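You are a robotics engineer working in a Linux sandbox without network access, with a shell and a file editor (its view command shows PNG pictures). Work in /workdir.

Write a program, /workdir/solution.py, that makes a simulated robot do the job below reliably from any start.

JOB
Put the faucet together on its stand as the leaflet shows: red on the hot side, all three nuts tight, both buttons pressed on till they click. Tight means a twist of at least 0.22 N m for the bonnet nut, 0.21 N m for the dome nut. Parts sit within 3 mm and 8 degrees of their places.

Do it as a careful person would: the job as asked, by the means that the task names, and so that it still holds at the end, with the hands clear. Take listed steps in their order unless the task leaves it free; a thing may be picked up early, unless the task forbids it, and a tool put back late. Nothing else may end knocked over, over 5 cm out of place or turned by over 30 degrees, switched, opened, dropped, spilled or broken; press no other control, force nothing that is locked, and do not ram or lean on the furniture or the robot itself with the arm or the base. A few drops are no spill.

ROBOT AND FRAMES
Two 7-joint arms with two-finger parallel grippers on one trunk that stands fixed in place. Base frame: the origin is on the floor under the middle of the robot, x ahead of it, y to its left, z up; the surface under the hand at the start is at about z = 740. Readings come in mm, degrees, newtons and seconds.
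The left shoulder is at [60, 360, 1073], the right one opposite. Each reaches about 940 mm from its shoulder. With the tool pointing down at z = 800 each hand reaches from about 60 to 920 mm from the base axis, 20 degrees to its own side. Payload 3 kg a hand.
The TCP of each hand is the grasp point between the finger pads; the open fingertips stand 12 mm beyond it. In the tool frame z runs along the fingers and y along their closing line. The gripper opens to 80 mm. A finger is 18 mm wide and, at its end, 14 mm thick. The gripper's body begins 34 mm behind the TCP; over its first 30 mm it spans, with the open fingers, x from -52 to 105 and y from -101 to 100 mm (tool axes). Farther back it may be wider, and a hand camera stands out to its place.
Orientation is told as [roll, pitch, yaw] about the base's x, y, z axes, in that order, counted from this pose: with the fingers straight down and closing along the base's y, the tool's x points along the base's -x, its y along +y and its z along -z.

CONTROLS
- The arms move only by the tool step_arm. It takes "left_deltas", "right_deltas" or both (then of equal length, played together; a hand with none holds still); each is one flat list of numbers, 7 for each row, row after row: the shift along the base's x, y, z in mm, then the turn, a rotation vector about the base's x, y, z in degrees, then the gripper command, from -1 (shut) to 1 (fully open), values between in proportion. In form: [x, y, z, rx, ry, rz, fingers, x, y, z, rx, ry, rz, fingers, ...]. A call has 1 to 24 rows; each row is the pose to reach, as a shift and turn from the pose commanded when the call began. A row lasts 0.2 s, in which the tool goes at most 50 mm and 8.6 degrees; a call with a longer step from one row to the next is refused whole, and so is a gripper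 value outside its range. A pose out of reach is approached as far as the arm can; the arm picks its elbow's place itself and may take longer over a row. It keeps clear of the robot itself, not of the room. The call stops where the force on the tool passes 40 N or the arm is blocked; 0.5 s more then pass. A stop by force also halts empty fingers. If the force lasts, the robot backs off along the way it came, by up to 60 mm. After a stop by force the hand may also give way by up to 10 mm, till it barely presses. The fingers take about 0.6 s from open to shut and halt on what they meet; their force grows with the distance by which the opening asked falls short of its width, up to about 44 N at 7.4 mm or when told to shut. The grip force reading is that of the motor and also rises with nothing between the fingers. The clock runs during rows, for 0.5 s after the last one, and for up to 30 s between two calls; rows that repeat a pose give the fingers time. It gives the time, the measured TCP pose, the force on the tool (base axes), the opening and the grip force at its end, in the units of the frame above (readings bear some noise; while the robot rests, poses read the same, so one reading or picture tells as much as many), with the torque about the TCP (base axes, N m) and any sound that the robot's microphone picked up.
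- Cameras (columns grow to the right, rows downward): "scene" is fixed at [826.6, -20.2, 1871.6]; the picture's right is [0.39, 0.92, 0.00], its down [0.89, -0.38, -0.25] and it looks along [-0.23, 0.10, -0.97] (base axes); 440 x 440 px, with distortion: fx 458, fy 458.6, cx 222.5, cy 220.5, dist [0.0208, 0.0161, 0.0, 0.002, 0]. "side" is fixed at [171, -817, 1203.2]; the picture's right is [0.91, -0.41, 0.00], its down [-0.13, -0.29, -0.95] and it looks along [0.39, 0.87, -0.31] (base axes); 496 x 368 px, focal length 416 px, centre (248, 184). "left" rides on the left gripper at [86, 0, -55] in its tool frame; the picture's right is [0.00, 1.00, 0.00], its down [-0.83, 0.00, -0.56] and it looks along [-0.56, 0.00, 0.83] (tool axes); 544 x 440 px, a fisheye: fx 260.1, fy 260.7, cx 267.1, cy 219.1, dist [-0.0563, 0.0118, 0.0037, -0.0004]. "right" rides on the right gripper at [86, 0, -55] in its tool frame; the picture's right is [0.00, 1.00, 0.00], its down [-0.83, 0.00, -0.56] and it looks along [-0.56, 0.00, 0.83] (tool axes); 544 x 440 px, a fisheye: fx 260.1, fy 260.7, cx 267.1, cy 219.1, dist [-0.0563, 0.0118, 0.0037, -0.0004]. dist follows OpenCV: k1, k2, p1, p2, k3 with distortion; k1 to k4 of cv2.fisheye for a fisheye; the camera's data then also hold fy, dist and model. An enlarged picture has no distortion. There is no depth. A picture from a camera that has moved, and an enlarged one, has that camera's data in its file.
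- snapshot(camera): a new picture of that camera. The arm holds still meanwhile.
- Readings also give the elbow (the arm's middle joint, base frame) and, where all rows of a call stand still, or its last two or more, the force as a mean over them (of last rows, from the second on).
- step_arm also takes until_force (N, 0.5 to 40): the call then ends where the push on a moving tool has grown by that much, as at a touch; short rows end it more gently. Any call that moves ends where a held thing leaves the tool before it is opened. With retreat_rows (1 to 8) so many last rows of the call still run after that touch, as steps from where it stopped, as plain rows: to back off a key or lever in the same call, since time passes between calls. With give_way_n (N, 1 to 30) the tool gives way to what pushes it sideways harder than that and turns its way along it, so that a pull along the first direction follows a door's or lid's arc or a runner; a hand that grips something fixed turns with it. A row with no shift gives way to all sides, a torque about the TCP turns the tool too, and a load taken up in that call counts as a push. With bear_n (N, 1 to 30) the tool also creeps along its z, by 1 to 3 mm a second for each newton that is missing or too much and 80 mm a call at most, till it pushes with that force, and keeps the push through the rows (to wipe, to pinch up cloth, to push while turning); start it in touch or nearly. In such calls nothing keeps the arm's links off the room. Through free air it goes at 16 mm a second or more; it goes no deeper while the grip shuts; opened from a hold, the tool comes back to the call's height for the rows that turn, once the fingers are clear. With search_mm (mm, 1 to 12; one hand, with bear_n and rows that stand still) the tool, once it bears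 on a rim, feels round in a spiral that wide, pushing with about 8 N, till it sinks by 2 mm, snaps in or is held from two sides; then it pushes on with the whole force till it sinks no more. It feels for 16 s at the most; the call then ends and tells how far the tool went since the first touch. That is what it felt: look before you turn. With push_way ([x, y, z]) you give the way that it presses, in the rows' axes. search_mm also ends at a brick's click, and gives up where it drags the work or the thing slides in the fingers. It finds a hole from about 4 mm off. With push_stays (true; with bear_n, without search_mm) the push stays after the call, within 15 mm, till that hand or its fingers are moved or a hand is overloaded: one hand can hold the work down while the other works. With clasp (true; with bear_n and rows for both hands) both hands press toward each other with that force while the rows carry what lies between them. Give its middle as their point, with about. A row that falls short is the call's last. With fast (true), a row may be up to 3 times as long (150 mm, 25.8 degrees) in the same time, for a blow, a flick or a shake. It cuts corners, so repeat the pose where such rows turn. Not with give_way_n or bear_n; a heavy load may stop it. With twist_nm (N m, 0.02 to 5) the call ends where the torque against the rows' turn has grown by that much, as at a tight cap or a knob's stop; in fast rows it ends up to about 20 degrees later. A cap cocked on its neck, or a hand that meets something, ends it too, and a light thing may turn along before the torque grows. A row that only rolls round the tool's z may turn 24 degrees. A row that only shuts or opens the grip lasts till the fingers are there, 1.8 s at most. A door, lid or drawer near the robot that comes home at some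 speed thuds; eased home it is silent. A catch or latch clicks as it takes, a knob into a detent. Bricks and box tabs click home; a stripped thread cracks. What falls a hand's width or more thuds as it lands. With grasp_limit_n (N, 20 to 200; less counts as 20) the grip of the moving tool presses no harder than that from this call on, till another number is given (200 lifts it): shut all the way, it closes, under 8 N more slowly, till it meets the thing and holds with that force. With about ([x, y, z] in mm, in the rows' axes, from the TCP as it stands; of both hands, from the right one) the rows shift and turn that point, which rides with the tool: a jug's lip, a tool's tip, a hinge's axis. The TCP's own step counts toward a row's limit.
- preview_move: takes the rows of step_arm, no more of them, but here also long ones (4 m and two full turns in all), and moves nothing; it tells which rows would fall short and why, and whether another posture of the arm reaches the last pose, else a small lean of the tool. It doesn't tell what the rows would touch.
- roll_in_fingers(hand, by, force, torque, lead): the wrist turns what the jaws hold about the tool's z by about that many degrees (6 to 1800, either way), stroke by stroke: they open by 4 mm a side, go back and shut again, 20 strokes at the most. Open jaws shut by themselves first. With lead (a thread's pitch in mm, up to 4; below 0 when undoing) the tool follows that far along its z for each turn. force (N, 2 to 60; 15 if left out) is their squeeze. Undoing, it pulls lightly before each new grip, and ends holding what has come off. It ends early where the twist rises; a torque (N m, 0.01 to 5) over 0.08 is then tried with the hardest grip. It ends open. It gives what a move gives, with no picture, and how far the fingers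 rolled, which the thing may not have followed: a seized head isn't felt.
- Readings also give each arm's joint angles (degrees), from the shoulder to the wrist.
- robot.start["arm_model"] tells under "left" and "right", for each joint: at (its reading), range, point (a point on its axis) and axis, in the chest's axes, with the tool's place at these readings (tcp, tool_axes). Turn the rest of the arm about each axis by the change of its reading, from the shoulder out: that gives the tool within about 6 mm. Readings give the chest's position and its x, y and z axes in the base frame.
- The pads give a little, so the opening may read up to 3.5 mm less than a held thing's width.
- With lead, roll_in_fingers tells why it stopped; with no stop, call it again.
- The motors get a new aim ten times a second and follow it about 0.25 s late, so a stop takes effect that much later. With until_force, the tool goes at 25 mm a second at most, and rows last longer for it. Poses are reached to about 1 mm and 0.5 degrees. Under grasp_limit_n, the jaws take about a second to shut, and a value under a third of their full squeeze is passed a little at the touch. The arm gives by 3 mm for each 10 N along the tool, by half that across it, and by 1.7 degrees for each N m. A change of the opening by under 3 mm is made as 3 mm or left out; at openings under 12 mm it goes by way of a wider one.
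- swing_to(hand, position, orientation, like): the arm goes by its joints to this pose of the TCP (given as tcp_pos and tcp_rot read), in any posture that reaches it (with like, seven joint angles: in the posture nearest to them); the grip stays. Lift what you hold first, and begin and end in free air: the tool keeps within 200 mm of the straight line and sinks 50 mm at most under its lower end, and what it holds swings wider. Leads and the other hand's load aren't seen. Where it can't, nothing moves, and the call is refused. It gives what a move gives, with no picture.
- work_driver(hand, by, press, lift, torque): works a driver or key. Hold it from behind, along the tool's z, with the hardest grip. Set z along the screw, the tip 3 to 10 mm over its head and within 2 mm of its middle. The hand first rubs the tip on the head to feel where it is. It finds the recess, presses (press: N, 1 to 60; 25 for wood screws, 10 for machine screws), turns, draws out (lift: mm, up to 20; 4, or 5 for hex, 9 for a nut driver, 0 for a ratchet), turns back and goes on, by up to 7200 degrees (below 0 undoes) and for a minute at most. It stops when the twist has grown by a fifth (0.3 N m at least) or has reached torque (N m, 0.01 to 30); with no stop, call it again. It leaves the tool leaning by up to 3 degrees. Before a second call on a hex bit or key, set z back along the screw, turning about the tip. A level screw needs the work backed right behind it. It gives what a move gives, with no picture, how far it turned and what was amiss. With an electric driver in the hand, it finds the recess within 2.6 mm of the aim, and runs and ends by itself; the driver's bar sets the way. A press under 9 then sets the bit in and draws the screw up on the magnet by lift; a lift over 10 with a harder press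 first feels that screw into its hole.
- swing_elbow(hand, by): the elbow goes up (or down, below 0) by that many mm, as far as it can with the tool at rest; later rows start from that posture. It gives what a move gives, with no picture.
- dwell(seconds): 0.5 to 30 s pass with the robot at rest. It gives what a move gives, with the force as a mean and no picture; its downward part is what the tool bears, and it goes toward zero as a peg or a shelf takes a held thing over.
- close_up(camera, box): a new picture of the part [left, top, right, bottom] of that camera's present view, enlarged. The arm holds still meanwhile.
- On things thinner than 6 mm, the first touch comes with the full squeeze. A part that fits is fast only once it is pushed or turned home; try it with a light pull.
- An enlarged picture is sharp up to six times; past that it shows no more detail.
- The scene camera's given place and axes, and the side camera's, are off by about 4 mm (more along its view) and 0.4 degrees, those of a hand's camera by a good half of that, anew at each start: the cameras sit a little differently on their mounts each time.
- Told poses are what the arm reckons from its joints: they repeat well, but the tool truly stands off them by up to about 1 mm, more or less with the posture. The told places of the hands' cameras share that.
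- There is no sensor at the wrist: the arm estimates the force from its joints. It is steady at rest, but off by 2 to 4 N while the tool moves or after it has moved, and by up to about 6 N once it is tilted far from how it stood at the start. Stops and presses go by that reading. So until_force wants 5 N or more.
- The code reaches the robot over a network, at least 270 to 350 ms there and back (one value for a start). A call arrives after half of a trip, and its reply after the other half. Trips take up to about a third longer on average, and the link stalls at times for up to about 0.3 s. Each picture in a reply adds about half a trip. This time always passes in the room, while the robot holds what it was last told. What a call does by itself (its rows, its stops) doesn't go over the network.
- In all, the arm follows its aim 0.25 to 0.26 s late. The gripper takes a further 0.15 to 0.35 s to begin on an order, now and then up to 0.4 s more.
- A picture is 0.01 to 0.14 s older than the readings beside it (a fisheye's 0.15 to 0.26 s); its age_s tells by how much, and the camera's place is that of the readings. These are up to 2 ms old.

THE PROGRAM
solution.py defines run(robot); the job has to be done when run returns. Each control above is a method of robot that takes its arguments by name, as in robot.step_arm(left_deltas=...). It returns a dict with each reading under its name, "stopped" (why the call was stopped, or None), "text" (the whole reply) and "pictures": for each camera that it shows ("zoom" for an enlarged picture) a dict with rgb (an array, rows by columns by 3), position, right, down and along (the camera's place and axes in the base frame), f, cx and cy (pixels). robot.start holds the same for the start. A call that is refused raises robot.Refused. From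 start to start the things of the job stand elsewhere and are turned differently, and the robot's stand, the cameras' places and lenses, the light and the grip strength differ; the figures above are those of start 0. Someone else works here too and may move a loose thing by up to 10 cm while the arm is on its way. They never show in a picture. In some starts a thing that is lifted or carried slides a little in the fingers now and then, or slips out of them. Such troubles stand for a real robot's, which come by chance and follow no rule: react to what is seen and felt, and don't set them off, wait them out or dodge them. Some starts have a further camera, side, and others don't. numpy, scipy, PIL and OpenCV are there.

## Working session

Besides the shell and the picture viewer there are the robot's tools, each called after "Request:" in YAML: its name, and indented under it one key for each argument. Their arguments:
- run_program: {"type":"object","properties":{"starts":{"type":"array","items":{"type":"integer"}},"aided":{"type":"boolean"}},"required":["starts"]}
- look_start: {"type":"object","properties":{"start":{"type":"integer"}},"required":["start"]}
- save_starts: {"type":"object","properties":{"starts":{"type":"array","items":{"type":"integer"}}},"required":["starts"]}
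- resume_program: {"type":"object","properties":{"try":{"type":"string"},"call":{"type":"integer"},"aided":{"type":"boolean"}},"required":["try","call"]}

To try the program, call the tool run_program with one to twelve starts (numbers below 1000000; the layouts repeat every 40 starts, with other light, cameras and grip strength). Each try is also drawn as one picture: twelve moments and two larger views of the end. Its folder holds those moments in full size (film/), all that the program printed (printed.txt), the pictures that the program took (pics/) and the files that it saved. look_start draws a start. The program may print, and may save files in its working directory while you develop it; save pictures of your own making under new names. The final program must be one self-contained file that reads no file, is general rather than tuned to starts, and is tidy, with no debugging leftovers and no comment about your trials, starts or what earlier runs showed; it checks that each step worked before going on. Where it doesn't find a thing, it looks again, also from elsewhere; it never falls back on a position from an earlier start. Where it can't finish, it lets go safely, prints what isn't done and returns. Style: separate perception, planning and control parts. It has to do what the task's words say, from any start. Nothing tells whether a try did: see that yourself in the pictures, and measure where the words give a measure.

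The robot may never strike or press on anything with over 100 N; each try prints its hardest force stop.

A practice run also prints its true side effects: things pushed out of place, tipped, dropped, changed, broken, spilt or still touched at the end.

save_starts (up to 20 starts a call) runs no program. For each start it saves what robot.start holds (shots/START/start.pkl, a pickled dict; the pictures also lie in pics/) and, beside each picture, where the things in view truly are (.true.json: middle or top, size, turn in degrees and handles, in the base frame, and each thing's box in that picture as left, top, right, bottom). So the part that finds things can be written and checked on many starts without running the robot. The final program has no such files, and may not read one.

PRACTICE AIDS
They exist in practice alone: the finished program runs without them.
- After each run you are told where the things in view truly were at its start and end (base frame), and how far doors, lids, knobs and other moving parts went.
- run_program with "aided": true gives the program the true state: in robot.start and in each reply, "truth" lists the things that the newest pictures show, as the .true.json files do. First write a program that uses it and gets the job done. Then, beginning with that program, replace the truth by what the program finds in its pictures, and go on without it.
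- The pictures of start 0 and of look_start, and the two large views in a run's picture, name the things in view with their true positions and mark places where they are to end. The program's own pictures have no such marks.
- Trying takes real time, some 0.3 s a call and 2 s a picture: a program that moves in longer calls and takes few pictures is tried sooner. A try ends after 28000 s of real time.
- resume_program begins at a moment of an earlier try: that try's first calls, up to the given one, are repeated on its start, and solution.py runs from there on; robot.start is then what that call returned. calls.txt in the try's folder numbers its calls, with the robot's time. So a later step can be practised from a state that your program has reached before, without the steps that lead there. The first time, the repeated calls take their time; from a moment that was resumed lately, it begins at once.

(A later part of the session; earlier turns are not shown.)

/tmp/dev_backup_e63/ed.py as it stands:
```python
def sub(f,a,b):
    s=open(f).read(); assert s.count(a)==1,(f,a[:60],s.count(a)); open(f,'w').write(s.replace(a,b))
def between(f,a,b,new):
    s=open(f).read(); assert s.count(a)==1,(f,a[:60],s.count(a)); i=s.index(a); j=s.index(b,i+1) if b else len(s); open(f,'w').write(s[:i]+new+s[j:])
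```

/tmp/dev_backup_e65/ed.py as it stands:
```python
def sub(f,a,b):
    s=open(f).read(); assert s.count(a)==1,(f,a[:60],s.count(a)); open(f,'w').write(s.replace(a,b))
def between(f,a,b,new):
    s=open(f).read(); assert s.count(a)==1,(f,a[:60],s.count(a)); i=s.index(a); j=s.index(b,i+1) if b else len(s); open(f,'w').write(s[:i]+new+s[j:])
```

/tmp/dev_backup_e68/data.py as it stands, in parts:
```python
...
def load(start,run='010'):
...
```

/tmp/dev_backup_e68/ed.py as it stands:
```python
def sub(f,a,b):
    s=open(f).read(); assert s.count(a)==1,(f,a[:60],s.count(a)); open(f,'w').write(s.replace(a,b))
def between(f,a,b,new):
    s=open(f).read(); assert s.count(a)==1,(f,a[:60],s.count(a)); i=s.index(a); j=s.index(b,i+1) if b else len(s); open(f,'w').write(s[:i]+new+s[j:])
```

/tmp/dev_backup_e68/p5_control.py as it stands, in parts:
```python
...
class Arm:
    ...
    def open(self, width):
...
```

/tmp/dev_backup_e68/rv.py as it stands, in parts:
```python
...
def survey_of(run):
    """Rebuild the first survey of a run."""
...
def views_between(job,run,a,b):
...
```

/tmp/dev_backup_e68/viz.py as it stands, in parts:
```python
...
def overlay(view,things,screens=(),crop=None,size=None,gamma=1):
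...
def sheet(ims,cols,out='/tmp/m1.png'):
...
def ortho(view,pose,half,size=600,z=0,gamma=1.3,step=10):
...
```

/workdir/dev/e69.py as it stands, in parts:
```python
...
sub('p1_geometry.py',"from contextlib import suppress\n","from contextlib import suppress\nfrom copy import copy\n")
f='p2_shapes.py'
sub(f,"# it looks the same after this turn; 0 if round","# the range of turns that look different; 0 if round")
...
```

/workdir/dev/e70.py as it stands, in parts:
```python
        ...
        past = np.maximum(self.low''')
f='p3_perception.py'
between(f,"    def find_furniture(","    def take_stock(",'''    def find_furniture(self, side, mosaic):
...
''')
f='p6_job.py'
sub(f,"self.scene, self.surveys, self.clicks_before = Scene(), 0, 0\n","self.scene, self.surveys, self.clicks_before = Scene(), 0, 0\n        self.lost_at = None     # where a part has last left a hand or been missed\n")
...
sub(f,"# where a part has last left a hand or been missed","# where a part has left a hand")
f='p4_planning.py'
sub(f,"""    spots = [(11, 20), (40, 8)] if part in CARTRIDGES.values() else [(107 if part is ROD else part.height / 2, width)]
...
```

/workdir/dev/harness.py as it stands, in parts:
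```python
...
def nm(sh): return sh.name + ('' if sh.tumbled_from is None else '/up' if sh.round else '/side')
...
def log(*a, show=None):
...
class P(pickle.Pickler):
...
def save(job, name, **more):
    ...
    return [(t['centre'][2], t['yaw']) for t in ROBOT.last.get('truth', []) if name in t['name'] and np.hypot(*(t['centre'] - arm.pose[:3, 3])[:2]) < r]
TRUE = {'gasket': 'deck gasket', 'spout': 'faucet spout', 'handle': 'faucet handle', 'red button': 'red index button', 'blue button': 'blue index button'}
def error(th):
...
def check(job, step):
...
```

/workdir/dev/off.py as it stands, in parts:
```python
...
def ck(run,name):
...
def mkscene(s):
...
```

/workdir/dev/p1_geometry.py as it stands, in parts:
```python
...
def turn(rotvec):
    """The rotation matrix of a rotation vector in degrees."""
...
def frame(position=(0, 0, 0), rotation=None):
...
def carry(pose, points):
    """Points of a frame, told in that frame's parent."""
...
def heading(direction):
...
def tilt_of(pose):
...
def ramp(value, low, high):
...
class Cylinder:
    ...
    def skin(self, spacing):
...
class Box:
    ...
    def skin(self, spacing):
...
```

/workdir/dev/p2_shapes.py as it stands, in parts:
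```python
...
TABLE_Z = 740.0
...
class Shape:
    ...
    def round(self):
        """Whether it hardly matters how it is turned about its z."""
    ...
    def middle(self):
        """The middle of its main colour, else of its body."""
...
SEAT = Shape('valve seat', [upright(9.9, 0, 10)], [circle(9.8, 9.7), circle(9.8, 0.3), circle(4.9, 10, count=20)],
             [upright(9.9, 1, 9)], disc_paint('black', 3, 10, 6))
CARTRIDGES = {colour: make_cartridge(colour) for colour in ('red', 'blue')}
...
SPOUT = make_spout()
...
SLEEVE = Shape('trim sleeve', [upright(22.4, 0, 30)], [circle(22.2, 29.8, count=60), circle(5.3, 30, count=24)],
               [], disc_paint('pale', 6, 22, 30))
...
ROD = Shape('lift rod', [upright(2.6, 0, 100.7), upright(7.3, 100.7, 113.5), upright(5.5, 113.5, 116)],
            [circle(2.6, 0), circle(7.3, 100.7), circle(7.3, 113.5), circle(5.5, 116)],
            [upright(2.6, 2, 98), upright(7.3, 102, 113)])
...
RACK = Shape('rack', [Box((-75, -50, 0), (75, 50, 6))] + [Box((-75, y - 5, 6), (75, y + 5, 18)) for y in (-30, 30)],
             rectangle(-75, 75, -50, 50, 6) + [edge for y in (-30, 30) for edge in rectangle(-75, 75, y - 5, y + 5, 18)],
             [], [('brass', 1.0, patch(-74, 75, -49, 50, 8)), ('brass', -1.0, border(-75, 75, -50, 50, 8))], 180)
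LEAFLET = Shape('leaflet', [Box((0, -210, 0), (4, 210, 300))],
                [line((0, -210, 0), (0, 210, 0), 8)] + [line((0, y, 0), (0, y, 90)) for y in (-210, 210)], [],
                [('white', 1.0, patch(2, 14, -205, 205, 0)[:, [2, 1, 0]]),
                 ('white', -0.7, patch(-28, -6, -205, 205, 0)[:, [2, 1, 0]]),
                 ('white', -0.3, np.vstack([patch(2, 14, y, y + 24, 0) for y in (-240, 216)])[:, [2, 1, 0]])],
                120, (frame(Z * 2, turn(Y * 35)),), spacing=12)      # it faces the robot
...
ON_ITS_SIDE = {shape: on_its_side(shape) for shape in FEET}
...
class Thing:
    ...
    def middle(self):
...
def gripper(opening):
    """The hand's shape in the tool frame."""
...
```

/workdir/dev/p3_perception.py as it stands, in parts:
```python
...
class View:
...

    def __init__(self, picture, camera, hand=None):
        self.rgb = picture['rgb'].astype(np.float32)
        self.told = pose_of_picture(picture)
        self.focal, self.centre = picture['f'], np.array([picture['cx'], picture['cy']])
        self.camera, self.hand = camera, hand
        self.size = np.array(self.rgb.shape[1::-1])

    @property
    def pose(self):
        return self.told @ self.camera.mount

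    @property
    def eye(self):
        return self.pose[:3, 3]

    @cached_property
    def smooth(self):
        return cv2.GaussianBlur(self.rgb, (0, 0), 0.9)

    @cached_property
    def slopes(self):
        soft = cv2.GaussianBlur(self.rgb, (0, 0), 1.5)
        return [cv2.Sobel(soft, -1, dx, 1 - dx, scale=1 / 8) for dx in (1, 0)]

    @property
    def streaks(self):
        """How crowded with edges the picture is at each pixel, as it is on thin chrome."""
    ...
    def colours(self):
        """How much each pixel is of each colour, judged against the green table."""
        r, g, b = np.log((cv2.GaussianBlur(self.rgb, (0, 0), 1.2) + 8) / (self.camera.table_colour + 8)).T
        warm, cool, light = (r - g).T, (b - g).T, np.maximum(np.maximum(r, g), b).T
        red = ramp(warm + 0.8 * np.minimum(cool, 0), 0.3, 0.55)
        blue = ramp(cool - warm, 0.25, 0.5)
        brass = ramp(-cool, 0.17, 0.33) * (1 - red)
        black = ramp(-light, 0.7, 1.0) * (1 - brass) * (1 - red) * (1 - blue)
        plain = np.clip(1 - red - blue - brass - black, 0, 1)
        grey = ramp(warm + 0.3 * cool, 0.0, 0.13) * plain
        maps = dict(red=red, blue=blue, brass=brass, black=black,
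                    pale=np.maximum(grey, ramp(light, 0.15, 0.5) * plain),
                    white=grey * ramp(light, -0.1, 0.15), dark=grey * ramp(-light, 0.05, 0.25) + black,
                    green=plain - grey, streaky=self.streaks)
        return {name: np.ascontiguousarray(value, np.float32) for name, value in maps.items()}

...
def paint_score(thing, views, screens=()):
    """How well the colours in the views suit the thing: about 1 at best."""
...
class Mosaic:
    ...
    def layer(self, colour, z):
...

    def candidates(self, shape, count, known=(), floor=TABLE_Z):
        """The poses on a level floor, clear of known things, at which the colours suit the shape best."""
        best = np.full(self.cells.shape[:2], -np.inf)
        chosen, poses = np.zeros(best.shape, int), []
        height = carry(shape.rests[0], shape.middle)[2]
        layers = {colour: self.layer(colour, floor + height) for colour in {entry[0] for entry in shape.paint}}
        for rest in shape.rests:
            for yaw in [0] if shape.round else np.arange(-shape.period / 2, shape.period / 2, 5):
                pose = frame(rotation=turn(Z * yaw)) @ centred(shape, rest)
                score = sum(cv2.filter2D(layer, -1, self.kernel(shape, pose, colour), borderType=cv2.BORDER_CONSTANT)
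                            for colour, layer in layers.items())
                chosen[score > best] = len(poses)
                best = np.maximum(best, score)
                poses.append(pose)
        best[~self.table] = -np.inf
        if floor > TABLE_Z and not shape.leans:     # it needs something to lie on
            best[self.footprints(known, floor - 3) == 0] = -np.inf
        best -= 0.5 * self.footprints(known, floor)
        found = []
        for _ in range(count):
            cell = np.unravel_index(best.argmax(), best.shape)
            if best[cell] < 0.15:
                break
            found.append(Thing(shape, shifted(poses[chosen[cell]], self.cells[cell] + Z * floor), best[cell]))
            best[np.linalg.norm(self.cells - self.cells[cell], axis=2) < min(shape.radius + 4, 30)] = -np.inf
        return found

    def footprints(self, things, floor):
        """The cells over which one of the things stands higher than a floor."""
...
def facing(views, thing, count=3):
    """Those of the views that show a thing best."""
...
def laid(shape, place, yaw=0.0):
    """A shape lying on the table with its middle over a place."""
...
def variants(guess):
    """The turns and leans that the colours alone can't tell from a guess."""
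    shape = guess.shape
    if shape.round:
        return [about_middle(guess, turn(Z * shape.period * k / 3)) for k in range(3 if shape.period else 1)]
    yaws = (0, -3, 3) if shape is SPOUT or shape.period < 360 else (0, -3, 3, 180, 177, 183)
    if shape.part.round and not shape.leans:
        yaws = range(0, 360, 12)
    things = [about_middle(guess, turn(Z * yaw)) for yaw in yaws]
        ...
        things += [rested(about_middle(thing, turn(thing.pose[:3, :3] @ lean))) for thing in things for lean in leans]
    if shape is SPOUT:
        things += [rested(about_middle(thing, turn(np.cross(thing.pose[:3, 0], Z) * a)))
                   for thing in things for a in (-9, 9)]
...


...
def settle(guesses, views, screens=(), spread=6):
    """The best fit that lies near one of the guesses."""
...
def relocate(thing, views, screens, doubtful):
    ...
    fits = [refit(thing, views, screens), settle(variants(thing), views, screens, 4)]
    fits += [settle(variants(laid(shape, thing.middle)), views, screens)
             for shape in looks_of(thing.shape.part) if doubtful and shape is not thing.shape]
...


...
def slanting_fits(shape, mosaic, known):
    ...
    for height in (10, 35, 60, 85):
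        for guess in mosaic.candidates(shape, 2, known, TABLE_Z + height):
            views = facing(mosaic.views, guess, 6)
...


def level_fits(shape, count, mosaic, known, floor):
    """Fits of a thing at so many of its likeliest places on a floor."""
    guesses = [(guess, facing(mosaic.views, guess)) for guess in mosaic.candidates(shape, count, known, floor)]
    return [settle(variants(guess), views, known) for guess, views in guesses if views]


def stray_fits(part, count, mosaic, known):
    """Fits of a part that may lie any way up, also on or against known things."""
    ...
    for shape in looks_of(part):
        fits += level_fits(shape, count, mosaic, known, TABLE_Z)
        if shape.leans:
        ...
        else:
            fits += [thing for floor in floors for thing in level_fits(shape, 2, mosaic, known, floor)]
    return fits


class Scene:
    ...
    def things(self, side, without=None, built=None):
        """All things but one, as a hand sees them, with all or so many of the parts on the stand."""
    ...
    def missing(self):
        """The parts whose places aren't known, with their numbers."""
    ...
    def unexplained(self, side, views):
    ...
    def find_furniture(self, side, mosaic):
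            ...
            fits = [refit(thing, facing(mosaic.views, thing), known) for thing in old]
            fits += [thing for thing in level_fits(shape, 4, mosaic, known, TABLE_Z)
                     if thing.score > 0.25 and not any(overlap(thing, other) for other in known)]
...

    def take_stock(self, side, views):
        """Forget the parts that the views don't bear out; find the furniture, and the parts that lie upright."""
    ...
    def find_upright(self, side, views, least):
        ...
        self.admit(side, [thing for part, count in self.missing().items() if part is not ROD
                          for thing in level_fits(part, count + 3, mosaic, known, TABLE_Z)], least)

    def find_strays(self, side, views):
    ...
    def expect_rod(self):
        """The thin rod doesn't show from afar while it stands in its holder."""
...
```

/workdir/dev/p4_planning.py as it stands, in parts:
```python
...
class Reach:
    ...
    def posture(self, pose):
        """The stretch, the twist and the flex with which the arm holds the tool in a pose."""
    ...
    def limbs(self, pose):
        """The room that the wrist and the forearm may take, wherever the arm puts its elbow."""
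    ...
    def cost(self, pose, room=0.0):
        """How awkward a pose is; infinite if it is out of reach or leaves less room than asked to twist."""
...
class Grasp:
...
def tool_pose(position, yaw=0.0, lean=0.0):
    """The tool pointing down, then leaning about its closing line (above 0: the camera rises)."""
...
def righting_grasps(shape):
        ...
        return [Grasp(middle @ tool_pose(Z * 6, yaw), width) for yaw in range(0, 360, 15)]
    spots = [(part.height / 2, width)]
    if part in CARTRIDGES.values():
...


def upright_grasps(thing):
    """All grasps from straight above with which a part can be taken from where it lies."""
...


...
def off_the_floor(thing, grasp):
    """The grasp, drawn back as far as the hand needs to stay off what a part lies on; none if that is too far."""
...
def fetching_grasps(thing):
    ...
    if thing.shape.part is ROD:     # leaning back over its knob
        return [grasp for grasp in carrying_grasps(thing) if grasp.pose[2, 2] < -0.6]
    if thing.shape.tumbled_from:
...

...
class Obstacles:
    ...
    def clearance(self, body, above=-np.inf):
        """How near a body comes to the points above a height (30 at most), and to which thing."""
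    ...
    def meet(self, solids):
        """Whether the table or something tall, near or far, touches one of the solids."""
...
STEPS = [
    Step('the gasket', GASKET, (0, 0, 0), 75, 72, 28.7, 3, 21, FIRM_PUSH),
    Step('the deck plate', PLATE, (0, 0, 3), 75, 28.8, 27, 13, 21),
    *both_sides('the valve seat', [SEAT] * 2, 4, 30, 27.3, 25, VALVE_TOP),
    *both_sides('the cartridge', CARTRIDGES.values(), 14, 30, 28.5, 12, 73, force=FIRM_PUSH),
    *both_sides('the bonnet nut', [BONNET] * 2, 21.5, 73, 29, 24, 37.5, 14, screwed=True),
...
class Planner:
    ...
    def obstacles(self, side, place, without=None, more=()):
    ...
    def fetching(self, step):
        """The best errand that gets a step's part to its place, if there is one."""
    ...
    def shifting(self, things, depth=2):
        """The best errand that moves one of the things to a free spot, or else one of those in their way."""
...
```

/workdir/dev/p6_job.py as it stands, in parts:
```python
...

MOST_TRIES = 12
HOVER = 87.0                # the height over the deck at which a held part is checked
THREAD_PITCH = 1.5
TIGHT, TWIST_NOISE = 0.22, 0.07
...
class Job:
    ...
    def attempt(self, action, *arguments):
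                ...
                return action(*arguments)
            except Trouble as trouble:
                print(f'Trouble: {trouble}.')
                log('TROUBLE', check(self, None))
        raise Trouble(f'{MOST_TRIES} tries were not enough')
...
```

```bash
cd /workdir/dev; export OMP_NUM_THREADS=1; cat > t58.py <<'E'
from rv import *
ims=[]
for run,k,a,b,p in (('057_start44','drop16',1267,1299,(656,-222,750)),('057_start45','drop16',1517,1540,(817,-130,745)),('057_start49','drop16',1333,1367,(675,-349,750))):
    job,_=ck(run,k); V=views_between(job,run,a,b); S=job.scene; M=S.unexplained('right',V); p=np.array(p,float)
    for v in facing(M.views,Thing(SEAT,frame(p)),2):
        w=copy(v); w.rgb=np.repeat(v.colours['streaky'][...,None]*255,3,2); ims.append(ortho(w,frame(p,turn(Z*90)),110,320,step=1000))
    for z in (744,758):
        L=M.layer('streaky',z); c=((p[:2]-M.low)/2.5).astype(int); ims.append(cv2.resize(np.repeat((L[c[0]-44:c[0]+44,c[1]-44:c[1]+44,None]*255).astype(np.uint8),3,2),(320,320)))
    for fl in (740,750,775): print([(t.middle.round().tolist(),round(float(t.score),2)) for t in M.candidates(ON_ITS_SIDE[ROD],3,S.things('right'),fl)])
sheet(ims,4)
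E
python t58.py 2>&1 | cut -c1-200 | tail -12
```

```text
[([740.0, 300.0, 745.0], 0.73), ([765.0, 295.0, 745.0], 0.72), ([778.0, 292.0, 745.0], 0.72)]
[([910.0, 642.0, 755.0], 0.77), ([922.0, 642.0, 755.0], 0.76), ([935.0, 642.0, 755.0], 0.76)]
[([495.0, -722.0, 780.0], 0.84), ([632.0, 632.0, 780.0], 0.84), ([415.0, -722.0, 780.0], 0.84)]
[([730.0, -185.0, 745.0], 0.7), ([702.0, 318.0, 745.0], 0.69), ([860.0, -182.0, 745.0], 0.68)]
[([855.0, -185.0, 755.0], 0.69), ([708.0, 245.0, 755.0], 0.67), ([855.0, -172.0, 755.0], 0.67)]
[([548.0, 665.0, 780.0], 0.87), ([780.0, 665.0, 780.0], 0.87), ([535.0, 665.0, 780.0], 0.87)]
[([738.0, 188.0, 745.0], 0.67), ([880.0, 62.0, 745.0], 0.65), ([740.0, 200.0, 745.0], 0.63)]
[([738.0, 185.0, 755.0], 0.71), ([738.0, 198.0, 755.0], 0.68), ([738.0, 172.0, 755.0], 0.63)]
[([788.0, 570.0, 780.0], 0.87), ([765.0, 570.0, 780.0], 0.87), ([815.0, 570.0, 780.0], 0.86)]
```

View /tmp/m1.png

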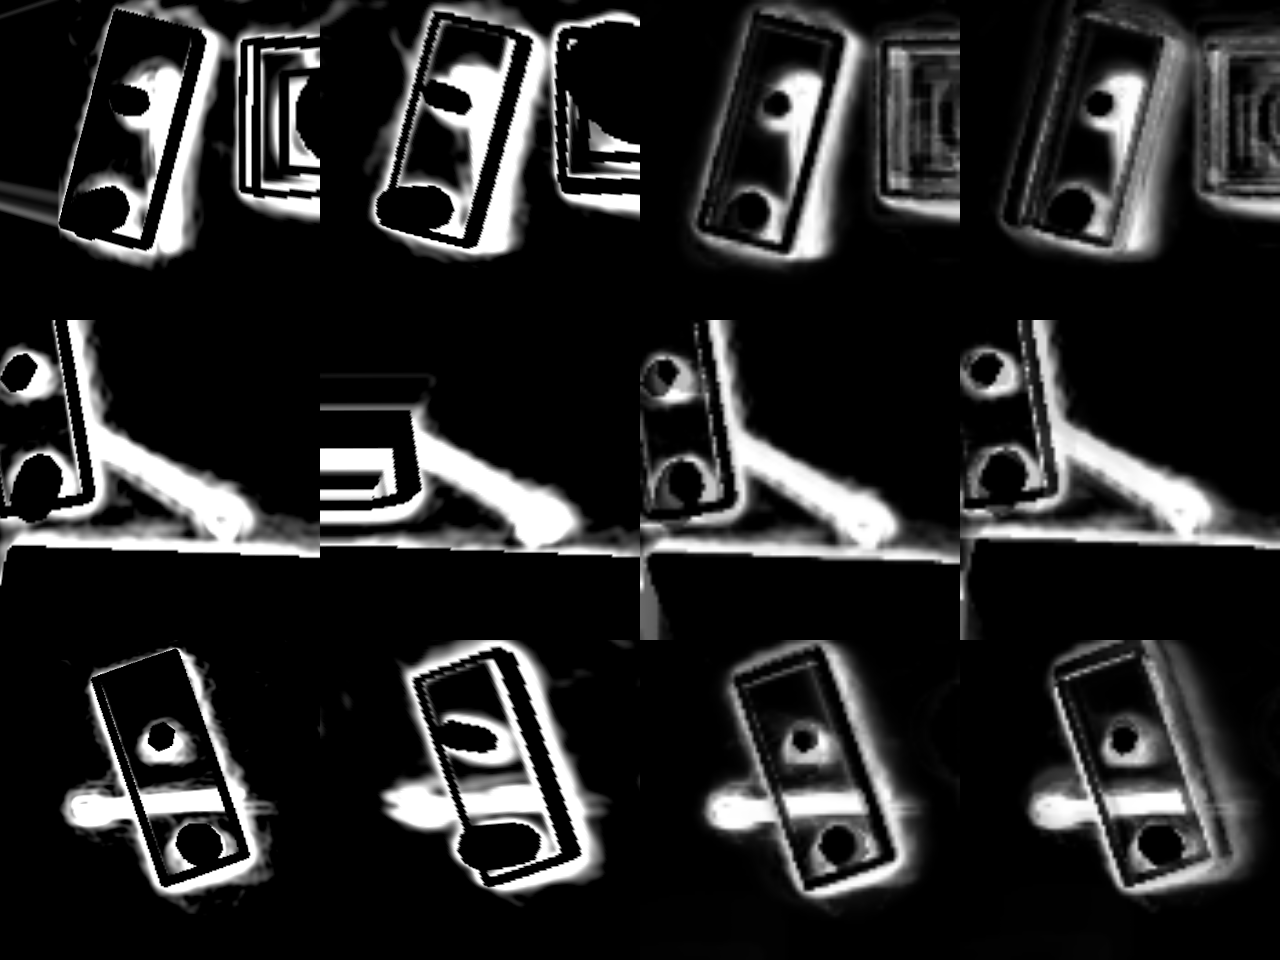

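```bash
cd /workdir/dev; export OMP_NUM_THREADS=1; cat > e71.py <<'E'
from ed import *
f='p3_perception.py'
between(f,"    @property\n    def streaks(self):","    @cached_property\n    def colours",'''    @property
    def glints(self):
        """How much each pixel belongs to something thin that is brighter than what lies on both its sides."""
        scale = (self.eye[2] - TABLE_Z) / max(-self.pose[2, 2], 0.5) / self.focal
        element = np.ones([2 * int(6 / scale) + 1] * 2, np.uint8)
        return ramp(cv2.morphologyEx(np.log(self.smooth[..., 0] + 8), cv2.MORPH_TOPHAT, element), 0.05, 0.25)

''')
sub(f,"streaky=self.streaks","glinting=self.glints")
sub('p2_shapes.py',"'streaky'","'glinting'")
E
python e71.py; sed -i 's/streaky/glinting/g' t58.py; python t58.py 2>&1 | cut -c1-200 | tail -12
```

```text
[([832.0, 252.0, 745.0], 0.23), ([690.0, -222.0, 745.0], 0.21), ([665.0, 212.0, 745.0], 0.2)]
[([752.0, 190.0, 755.0], 0.4), ([655.0, -222.0, 755.0], 0.37), ([765.0, 188.0, 755.0], 0.36)]
[([745.0, 262.0, 780.0], 0.54), ([732.0, 265.0, 780.0], 0.52), ([760.0, 258.0, 780.0], 0.5)]
[([820.0, -128.0, 745.0], 0.71), ([812.0, -140.0, 745.0], 0.59), ([805.0, -152.0, 745.0], 0.51)]
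[([815.0, -130.0, 755.0], 0.82), ([808.0, -142.0, 755.0], 0.62), ([822.0, -120.0, 755.0], 0.59)]
[([798.0, -132.0, 780.0], 0.68), ([805.0, -122.0, 780.0], 0.53), ([790.0, -145.0, 780.0], 0.53)]
[([678.0, -368.0, 745.0], 0.34), ([678.0, -380.0, 745.0], 0.32), ([942.0, -288.0, 745.0], 0.29)]
[([675.0, -350.0, 755.0], 0.6), ([675.0, -362.0, 755.0], 0.44), ([675.0, -338.0, 755.0], 0.43)]
[([690.0, -755.0, 780.0], 0.67), ([678.0, -755.0, 780.0], 0.64), ([665.0, -755.0, 780.0], 0.62)]
```

View /tmp/m1.png

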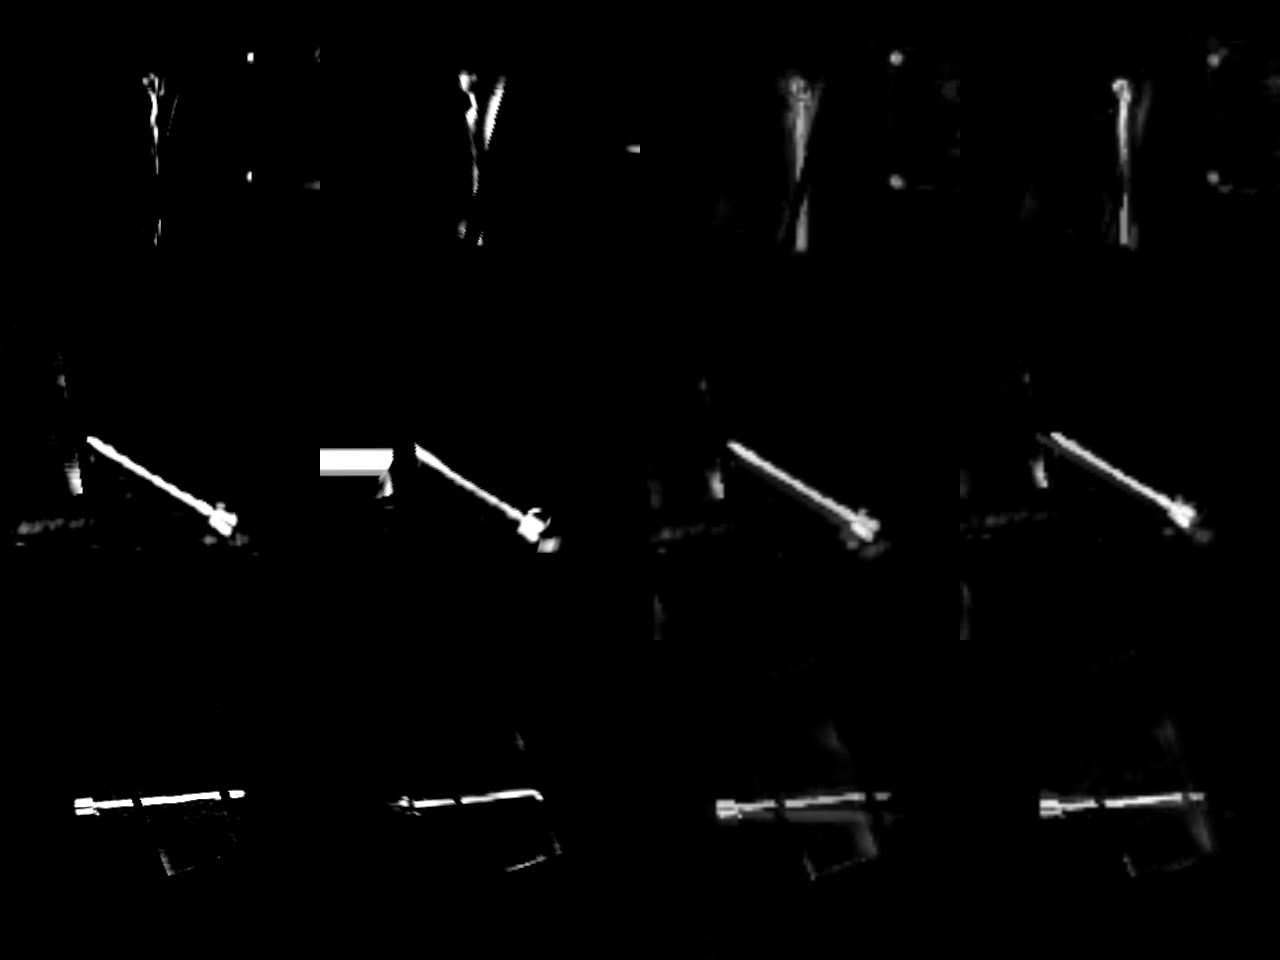

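```bash
cd /workdir/dev; export OMP_NUM_THREADS=1; cat > e72.py <<'E'
from ed import *
f='p3_perception.py'
sub(f,"glinting=self.glints)","glinting=self.glints * (1 - brass))")
sub(f,'''known=(), floor=TABLE_Z):
        """The poses on a level floor, clear of known things, at which the colours suit the shape best."""''','''known=(), floor=TABLE_Z, leeway=np.inf):
        """The poses on a level floor, clear of known things, at which the colours suit the shape best.

        They lie within a leeway of a known thing that reaches up to that floor.
        """''')
sub(f,'''        if floor > TABLE_Z and not shape.leans:     # it needs something to lie on
            best[self.footprints(known, floor - 3) == 0] = -np.inf
''','''        best[cv2.distanceTransform(1 - self.footprints(known, floor - 3), cv2.DIST_L2, 3) > leeway / self.spacing] = -np.inf
''')
sub(f,"min(shape.radius + 4, 30)","min(shape.span - 10, 30)")
sub(f,"mosaic.candidates(shape, 2, known, TABLE_Z + height):","mosaic.candidates(shape, 2, known, TABLE_Z + height, shape.span - 14):")
sub(f,"def level_fits(shape, count, mosaic, known, floor):","def level_fits(shape, count, mosaic, known, floor=TABLE_Z, leeway=np.inf):")
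sub(f,"    guesses = [(guess, facing(mosaic.views, guess)) for guess in mosaic.candidates(shape, count, known, floor)]\n    return [settle(variants(guess), views, known) for guess, views in guesses if views]",
"    return [settle(variants(guess), facing(mosaic.views, guess), known)\n            for guess in mosaic.candidates(shape, count, known, floor, leeway)]")
sub(f,"level_fits(shape, 2, mosaic, known, floor)]","level_fits(shape, 2, mosaic, known, floor, 0)]")
sub(f,"level_fits(shape, count, mosaic, known, TABLE_Z)","level_fits(shape, count, mosaic, known)")
sub(f,"level_fits(shape, 4, mosaic, known, TABLE_Z)","level_fits(shape, 4, mosaic, known)")
sub(f,"level_fits(part, count + 3, mosaic, known, TABLE_Z)","level_fits(part, count + 3, mosaic, known)")
E
python e72.py; (timeout 570 python t57.py 44:16 45:16 49:16 50:16 48:10 > /tmp/o1 2>&1 &  timeout 570 python t57.py 41:4 41:12 44:2 44:9 44:13 45:0 45:1 45:4 45:13 > /tmp/o2 2>&1; wait); cat /tmp/o1 /tmp/o2 | cut -c1-260 | tail -20
```

```text
44 lift rod 14 41s stray [('lift rod/side', [657, -223, 756], 0.45)] | was (656, -222)
45 lift rod 8 37s stray [('lift rod/side', [805, -151, 745], 0.58)] | was (817, -130)
48 trim sleeve 14 67s stray [('trim sleeve', [697, -395, 770], 0.62), ('trim sleeve/up', [391, -24, 768], 0.38)] | was (400, -25)
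49 lift rod 14 47s stray [('lift rod/side', [675, -350, 758], 0.55)] | was (675, -349)
50 lift rod 8 21s stray [('lift rod/side', [699, -144, 745], 0.57)] | was ('/side', [680.0, -198.0, 743.0])
41 handle 8 16s  [('handle', [476, -337, 764], 0.82)] | was ('', [476.0, -337.0, 740.0])
44 handle 8 16s  [('handle', [542, -143, 764], 0.69)] | was ('', [542.0, -143.0, 740.0])
44 valve seat 8 13s  [('valve seat', [606, 189, 746], 0.7)] | was ('', [606.0, 189.0, 740.0])
44 dome nut 14 67s stray [('dome nut', [490, -221, 756], 0.6)] | was ('', [490.0, -221.0, 740.0])
45 gasket 8 17s  [('gasket', [659, 203, 757], 0.78)] | was ('', [656.0, 204.0, 754.0])
45 handle 8 53s stray [('handle/side', [784, 160, 761], 0.56)] | was ('/side', [796.0, 158.0, 760.0])
45 deck plate 14 59s stray [('deck plate', [705, 258, 764], 0.56)] | was ('', [706.0, 258.0, 755.0])
45 red cartridge 14 45s stray [('red cartridge/side', [511, -27, 750], 0.67)] | was ('/side', [521.0, -26.0, 750.0])
```

```bash
cd /workdir/dev; export OMP_NUM_THREADS=1; cat > t59.py <<'E'
from rv import *
ims=[]
for run,k,a,b,p,part in (('057_start45','drop16',1517,1540,(817,-130,745),ROD),('057_start48','drop10',984,1017,(400,-25,760),SLEEVE)):
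    job,_=ck(run,k); V=views_between(job,run,a,b); S=job.scene; S.take_stock('right',V[:8]); M=S.unexplained('right',V); p=np.array(p,float)
    F=[t for t in stray_fits(part,4,M,S.things('right')) if np.linalg.norm(t.middle-p)<60]
    for t in F: print(nm(t.shape),t.middle.round(),round(heading(t.pose[:,2])),round(tilt_of(t.pose)),round(t.score,2),round(paint_score(t,facing(M.views,t)),2))
    best=max(F,key=lambda t:t.score)
    ims+=[overlay(v,[best],crop=1.6,size=400) for v in (facing(V,best,3)*3)[:3]]
sheet(ims,3)
E
python t59.py 2>&1 | cut -c1-200 | tail -22
```

```text
lift rod/side [ 817. -131.  745.] 60 87 0.57 0.59
lift rod/side [ 805. -151.  745.] 60 87 0.54 0.47
lift rod/side [ 827. -112.  747.] 60 87 0.43 0.37
lift rod/side [ 817. -131.  745.] 60 87 0.57 0.59
lift rod/side [ 817. -131.  745.] 60 87 0.57 0.59
lift rod/side [ 817. -131.  745.] 60 87 0.57 0.59
lift rod/side [ 805. -151.  745.] 60 87 0.58 0.47
lift rod/side [ 814. -131.  754.] 57 97 0.45 0.65
lift rod/side [ 821. -115.  759.] -116 99 0.39 0.5
trim sleeve [402. -29. 770.] -124 0 0.31 0.35
trim sleeve/side [397. -29. 762.] -163 90 0.31 0.38
trim sleeve/up [391. -24. 768.] -25 180 0.38 0.6
```

View /tmp/m1.png

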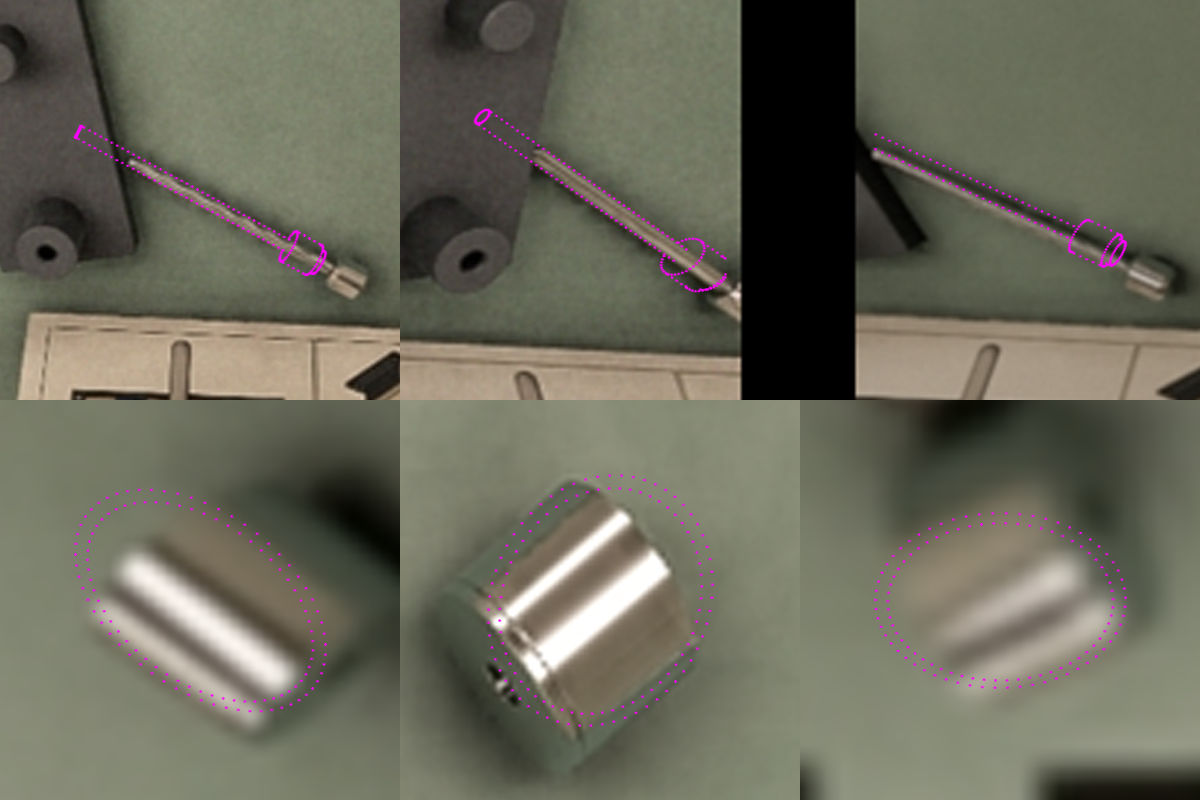

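```bash
cd /workdir/dev; export OMP_NUM_THREADS=1; cat > e73.py <<'E'
from ed import *
f='p3_perception.py'
sub(f,"""    if shape is SPOUT:
        things +=""","""    if shape.part is ROD:
        things = [Thing(shape, thing.pose @ frame(Z * along)) for thing in things for along in range(-24, 25, 8)]
    if shape is SPOUT:
        things +=""")
sub(f,"settle(variants(laid(shape, thing.middle)), views, screens)","settle(variants(laid(shape, thing.middle)), views, screens, 11)")
E
python e73.py; cat > t60.py <<'E'
# first-survey regression
from rv import *
import sys,time
lib.log=lambda *a,**k:None
for run in sys.argv[1:]:
    t0=time.time(); s=int(run.split('start')[1])%40
    try: job,V=survey_of(run)
    except Exception as e: print(run,'EXC',repr(e)[:80]); continue
    S=job.scene; S.take_stock('right',V); S.expect_rod(); T,_=mkscene(s); d=(S.stand['right']-T.stand['right'])[:3,3]
    bad=[(nm(t.shape),t.middle.round().tolist(),round(float(t.score),2)) for t in S.loose+S.furniture if not any(o.shape is t.shape and np.linalg.norm(o.middle+d-t.middle)<9 and (t.shape.round or t.shape in (RACK,) or o.pose[:3,0]@t.pose[:3,0]>0.9) for o in T.loose+T.furniture)]
    low=sorted([t for t in S.loose+S.furniture if t.shape is not ROD],key=lambda t:t.score)[:2]
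    print(run,'%.0fs'%(time.time()-t0),'miss',[x.name for x in S.missing()],len(S.furniture),'bad',bad,'low',[(t.shape.name,round(float(t.score),2)) for t in low],flush=True)
E
R=$(ls ../runs | grep "^05[47]_start" | tr '\n' ' '); set -- $R; n=$(( $# / 2 )); timeout 575 python t60.py ${@:1:$n} > /tmp/o1 2>&1 & timeout 575 python t60.py ${@:$((n+1))} > /tmp/o2 2>&1; wait; cat /tmp/o1 /tmp/o2 | cut -c1-220
```

```text
Traceback (most recent call last):
  File "/workdir/dev/t60.py", line 9, in <module>
    S=job.scene; S.take_stock('right',V); S.expect_rod(); T,_=mkscene(s); d=(S.stand['right']-T.stand['right'])[:3,3]
                                                              ~~~~~~~^^^
  File "/workdir/dev/off.py", line 15, in mkscene
    st,fu,lo=pickle.load(open('/workdir/dev/scenes.pkl','rb'))[s]; S=Scene(); S.stand={'left':st,'right':st}; S.furniture=[Thing(SHAPES[n],p) for n,p in fu]; S.loose=[Thing(SHAPES[n],p) for n,p in lo]
             ~~~~~~~~~~~~~~~~~~~~~~~~~~~~~~~~~~~~~~~~~~~~~~~~~^^^
KeyError: 12
Traceback (most recent call last):
  File "/workdir/dev/t60.py", line 9, in <module>
    S=job.scene; S.take_stock('right',V); S.expect_rod(); T,_=mkscene(s); d=(S.stand['right']-T.stand['right'])[:3,3]
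                                                              ~~~~~~~^^^
  File "/workdir/dev/off.py", line 15, in mkscene
    st,fu,lo=pickle.load(open('/workdir/dev/scenes.pkl','rb'))[s]; S=Scene(); S.stand={'left':st,'right':st}; S.furniture=[Thing(SHAPES[n],p) for n,p in fu]; S.loose=[Thing(SHAPES[n],p) for n,p in lo]
             ~~~~~~~~~~~~~~~~~~~~~~~~~~~~~~~~~~~~~~~~~~~~~~~~~^^^
KeyError: 12
```

```bash
cd /workdir/dev; export OMP_NUM_THREADS=1; ls ../shots | tr '\n' ' '; ls ../shots/12/pics | tr '\n' ' '; python - <<'E'
import json,glob
f=glob.glob('/workdir/shots/12/pics/*scene*.true.json')[0]; j=json.load(open(f)); print(type(j)); L=j if isinstance(j,list) else j.get('things',j)
print(str(L)[:500]); print([t['name'] for t in L])
E
```

```text
0 1 10 11 12 13 14 15 16 17 18 19 2 3 4 5 6 7 8 9 000_left.json 000_left.png 000_left.true.json 000_right.json 000_right.png 000_right.true.json 000_scene.json 000_scene.png 000_scene.true.json 000_side.json 000_side.png 000_side.true.json <class 'dict'>
[{'name': 'deck gasket', 'centre': [705.0, 332.0, 759.0], 'size': [166.0, 55.0, 3.0], 'yaw': -83.0, 'tilt': 0, 'foot_top_z': [758.0, 761.0], 'box': [115, 155, 161, 187]}, {'name': 'deck plate', 'centre': [585.0, 388.0, 747.0], 'size': [166.0, 55.0, 14.0], 'yaw': 68.0, 'tilt': 0, 'foot_top_z': [740.0, 754.0], 'box': [80, 178, 117, 216]}, {'name': 'valve seat', 'centre': [537.0, -76.0, 745.0], 'size': [20.0, 20.0, 10.0], 'yaw': 75.0, 'tilt': 0, 'foot_top_z': [740.0, 750.0], 'box': [209, 288, 215, 
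['deck gasket', 'deck plate', 'valve seat', 'red cartridge', 'trim sleeve', 'faucet handle', 'valve seat', 'blue cartridge', 'trim sleeve', 'faucet handle', 'faucet spout', 'lift rod', 'bonnet nut', 'red index button', 'bonnet nut', 'blue index button']
```

```bash
cd /workdir/dev; export OMP_NUM_THREADS=1; cat > t60.py <<'E'
# first-survey regression
from rv import *
import sys,time
lib.log=lambda *a,**k:None
TRUE = {'gasket': 'deck gasket', 'spout': 'faucet spout', 'handle': 'faucet handle', 'red button': 'red index button', 'blue button': 'blue index button'}
for run in sys.argv[1:]:
    t0=time.time(); s=int(run.split('start')[1])%40; T=[]
    for f in glob.glob('/workdir/shots/%d/pics/*.true.json'%s): j=json.load(open(f)); T+=j.get('things',j)
    try: job,V=survey_of(run)
    except Exception as e: print(run,'EXC',repr(e)[:80]); continue
    S=job.scene; S.take_stock('right',V); S.expect_rod()
    def off(t):
        m=carry(t.pose,(t.shape.skin.min(0)+t.shape.skin.max(0))/2); return min([np.linalg.norm(m-o['centre']) for o in T if o['name']==TRUE.get(t.shape.name,t.shape.name)],default=-1)
    bad=[(nm(t.shape),t.middle.round().tolist(),round(float(t.score),2),round(off(t))) for t in S.loose if off(t)>9]
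    low=sorted([t for t in S.loose+S.furniture if t.shape is not ROD],key=lambda t:t.score)[:2]
    print(run,'%.0fs'%(time.time()-t0),'miss',[x.name for x in S.missing()],len(S.furniture),'leaf',[round(heading(t.pose[:,0])) for t in S.furniture if t.shape is LEAFLET],'bad',bad,'low',[(t.shape.name,round(float(t.score),2)) for t in low],flush=True)
E
R=$(ls ../runs | grep "^05[47]_start" | tr '\n' ' '); set -- $R; n=$(( $# / 2 )); timeout 575 python t60.py ${@:1:$n} > /tmp/o1 2>&1 & timeout 575 python t60.py ${@:$((n+1))} > /tmp/o2 2>&1; wait; cat /tmp/o1 /tmp/o2 | cut -c1-220
```

```text
054_start12 45s miss [] 3 leaf [1] bad [] low [('dome nut', 0.43), ('trim sleeve', 0.44)]
054_start14 33s miss [] 3 leaf [-6] bad [] low [('spout', 0.47), ('trim sleeve', 0.54)]
054_start15 44s miss [] 3 leaf [-3] bad [] low [('spout', 0.53), ('dome nut', 0.53)]
054_start17 36s miss [] 3 leaf [-4] bad [] low [('spout', 0.49), ('red cartridge', 0.53)]
054_start19 46s miss [] 3 leaf [-1] bad [] low [('red button', 0.46), ('valve seat', 0.51)]
054_start41 41s miss [] 3 leaf [-3] bad [] low [('valve seat', 0.49), ('valve seat', 0.54)]
054_start42 37s miss [] 3 leaf [1] bad [] low [('spout', 0.4), ('blue button', 0.46)]
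054_start43 40s miss [] 3 leaf [0] bad [] low [('spout', 0.43), ('rod holder', 0.49)]
054_start47 35s miss [] 3 leaf [2] bad [] low [('spout', 0.42), ('blue cartridge', 0.44)]
057_start12 44s miss [] 3 leaf [1] bad [] low [('rod holder', 0.31), ('spout', 0.38)]
057_start41 40s miss [] 3 leaf [-3] bad [] low [('valve seat', 0.58), ('bonnet nut', 0.6)]
057_start44 41s miss [] 3 leaf [-2] bad [] low [('spout', 0.42), ('blue cartridge', 0.57)]
057_start45 39s miss [] 3 leaf [-2] bad [] low [('bonnet nut', 0.46), ('valve seat', 0.48)]
057_start46 42s miss [] 3 leaf [-3] bad [] low [('bonnet nut', 0.54), ('spout', 0.55)]
057_start48 44s miss [] 3 leaf [-7] bad [] low [('spout', 0.39), ('blue button', 0.41)]
057_start49 39s miss [] 3 leaf [0] bad [] low [('spout', 0.5), ('red button', 0.51)]
057_start50 40s miss [] 3 leaf [-1] bad [] low [('blue button', 0.47), ('rod holder', 0.52)]
057_start51 34s miss [] 3 leaf [0] bad [] low [('dome nut', 0.47), ('spout', 0.51)]
057_start53 38s miss [] 3 leaf [1] bad [] low [('red button', 0.4), ('valve seat', 0.45)]
```

```bash
cd /workdir/dev; export OMP_NUM_THREADS=1; cat > e74.py <<'E'
from ed import *
sub('p3_perception.py',"dark=grey * ramp(-light, 0.05, 0.25) + black","dark=grey * ramp(-light, -0.15, 0.1) + black")
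f='p6_job.py'
sub(f,"            except Trouble as trouble:\n                print(f'Trouble: {trouble}.')\n                log('TROUBLE', check(self, None))","            except SETBACKS as trouble:\n                print(f'Trouble: {trouble}.')\n                log('TROUBLE', check(self, None), '' if isinstance(trouble, Trouble) else 'BUG ' + __import__('traceback').format_exc())")
sub(f,"MOST_TRIES = 12\n","MOST_TRIES = 12\nSETBACKS = Trouble, ValueError, LookupError, cv2.error      # the last three: pictures that gave nothing to go by\n")
E
python e74.py; cat > t61.py <<'E'
from rv import *
import time,os
C={}
for run,k,a,b in (('057_start44','drop16',1267,1299),('057_start45','drop16',1517,1540),('057_start49','drop16',1333,1367)):
    job,_=ck(run,k); S=job.scene; P=job.planner; f='/tmp/rod_%s.npy'%run
    if not os.path.exists(f):
        V=views_between(job,run,a,b); S.find_strays('right',V); np.save(f,S.loose[0].pose)
    S.loose=[Thing(ON_ITS_SIDE[ROD],np.load(f))]; t=S.loose[0]; t0=time.time()
    print(run,t.middle.round(),tilt_of(t.pose).round())
    for name,e in (('fetch',P.fetching(STEPS[-1])),('shift',P.shifting(S.loose))):
        print('  ',name,e and (e.side,round(e.cost,1),e.grasp.pose[:3,3].round(1),e.grasp.pose[:3,2].round(2),e.grasp.width),'%.0fs'%(time.time()-t0))
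E
python t61.py 2>&1 | cut -c1-200 | tail
```

```text
057_start44 [ 657. -223.  756.] 85.0
   fetch None 6s
   shift None 6s
057_start45 [ 816. -131.  746.] 88.0
   fetch None 0s
   shift None 0s
057_start49 [ 675. -350.  758.] 101.0
   fetch None 3s
   shift ('right', np.float64(44.8), array([ -0.2,   8. , 106.6]), array([ 0., -1., -0.]), 14.6) 3s
```

```bash
cd /workdir/dev; export OMP_NUM_THREADS=1; cat > e75.py <<'E'
from ed import *
f='p4_planning.py'
between(f,"    spots = [(part.height / 2, width)]","def upright_grasps",'''    spots = [(part.height / 2, width, 6)]       # along the axis, the width there, the TCP's height over the axis
    if part in CARTRIDGES.values():
        spots = [(11, 20, 6), (40, 8, 6)]
    if part is ROD:
        spots = [(107, width, 7), (80, 5.2, 9), (50, 5.2, 9), (20, 5.2, 9)]
    return [Grasp(frame(Z * z, turn(X * -90)) @ tool_pose(Z * over, yaw), width)
            for z, width, over in spots for yaw in (90, -90)]


''')
sub(f,"if grasp.pose[2, 2] < -0.6]","if grasp.pose[2, 2] < -0.6 and grasp.width > 10]")
E
python e75.py; python t61.py 2>&1 | cut -c1-200 | tail
```

```text
057_start44 [ 657. -223.  756.] 85.0
   fetch None 7s
   shift ('right', np.float64(49.0), array([ 0.,  9., 80.]), array([ 0., -1., -0.]), 5.2) 7s
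057_start45 [ 816. -131.  746.] 88.0
   fetch None 0s
   shift None 0s
057_start49 [ 675. -350.  758.] 101.0
   fetch None 2s
   shift ('right', np.float64(44.8), array([ -0.1,   8.1, 106.8]), array([ 0., -1., -0.]), 14.6) 2s
```

```bash
cd /workdir/dev; export OMP_NUM_THREADS=1; sed -n '/^def rate_grasps/,/^def tool_cost/p' p4_planning.py | tail -12; cat > t62.py <<'E'
from rv import *
job,_=ck('057_start45','drop16'); S=job.scene; P=job.planner
S.loose=[Thing(ON_ITS_SIDE[ROD],np.load('/tmp/rod_057_start45.npy'))]; t=S.loose[0]; R=P.reaches['right']; ob=P.obstacles('right',t.position,t)
print(R.shoulder,t)
for g in upright_grasps(t):
    g2=off_the_floor(t,g); tool=t.pose@(g2 or g).pose
    print(g.pose[:3,3].round(),g2 is not None,tool[:3,3].round(),np.round(R.posture(tool)),round(R.cost(tool),1),ob.clearance(Thing(gripper(g.width+5),tool)),ob.meet(R.limbs(tool)))
E
python t62.py | cut -c1-200
```

```text
            clearance, blocker = obstacles.clearance(Thing(gripper(grasp.width + play), tool))
            if clearance > 4:
                break
        if crowding(clearance) == np.inf:
            blockers.append(blocker)
        elif lowest_point(tool, grasp.width + play) > TABLE_Z - 1 and not obstacles.meet(reach.limbs(tool)):
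            cost = costs[index] + crowding(clearance) + (play < 12) + 2 * obstacles.hide(tool, tool[:3, 3] - Z * 5)
            rated = sorted([*rated, Grasp(grasp.pose, grasp.width, cost, play)], key=lambda other: other.cost)
    return rated, blockers


def tool_cost(reach, tool, opening, obstacles, room=0.0):
[  59.83 -359.91 1073.  ] lift rod/side@[ 788.3 -180.3  744. ] y150.5 t88.1 s0.00
[  0.   7. 107.] False [842. -88. 755.] [768. 178. 100.] inf (np.float64(-17.555493943818078), leaflet@[877.5 -22.2 742. ] y-2.4 t35.0 s0.53) False
[  0.   7. 107.] False [842. -88. 755.] [768.  -2. 100.] inf (np.float64(-17.555493943818192), leaflet@[877.5 -22.2 742. ] y-2.4 t35.0 s0.53) False
[ 0.  9. 80.] True [ 829. -112.  757.] [748. 179. 100.] inf (np.float64(-12.83581668061629), leaflet@[877.5 -22.2 742. ] y-2.4 t35.0 s0.53) False
[ 0.  9. 80.] True [ 829. -112.  757.] [748.  -1. 100.] inf (np.float64(-12.83581668061629), leaflet@[877.5 -22.2 742. ] y-2.4 t35.0 s0.53) False
[ 0.  9. 50.] True [ 814. -138.  757.] [ 727. -180.  100.] inf (np.float64(-6.547468331003188), leaflet@[877.5 -22.2 742. ] y-2.4 t35.0 s0.53) False
[ 0.  9. 50.] True [ 814. -138.  757.] [727.   0. 100.] inf (np.float64(-6.547468331003074), leaflet@[877.5 -22.2 742. ] y-2.4 t35.0 s0.53) False
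[ 0.  9. 20.] False [ 799. -164.  754.] [ 707. -177.   90.] inf (np.float64(-0.7137581632539423), leaflet@[877.5 -22.2 742. ] y-2.4 t35.0 s0.53) False
[ 0.  9. 20.] False [ 799. -164.  754.] [707.   3.  90.] 3.8 (np.float64(-0.7137581632540559), leaflet@[877.5 -22.2 742. ] y-2.4 t35.0 s0.53) False
```

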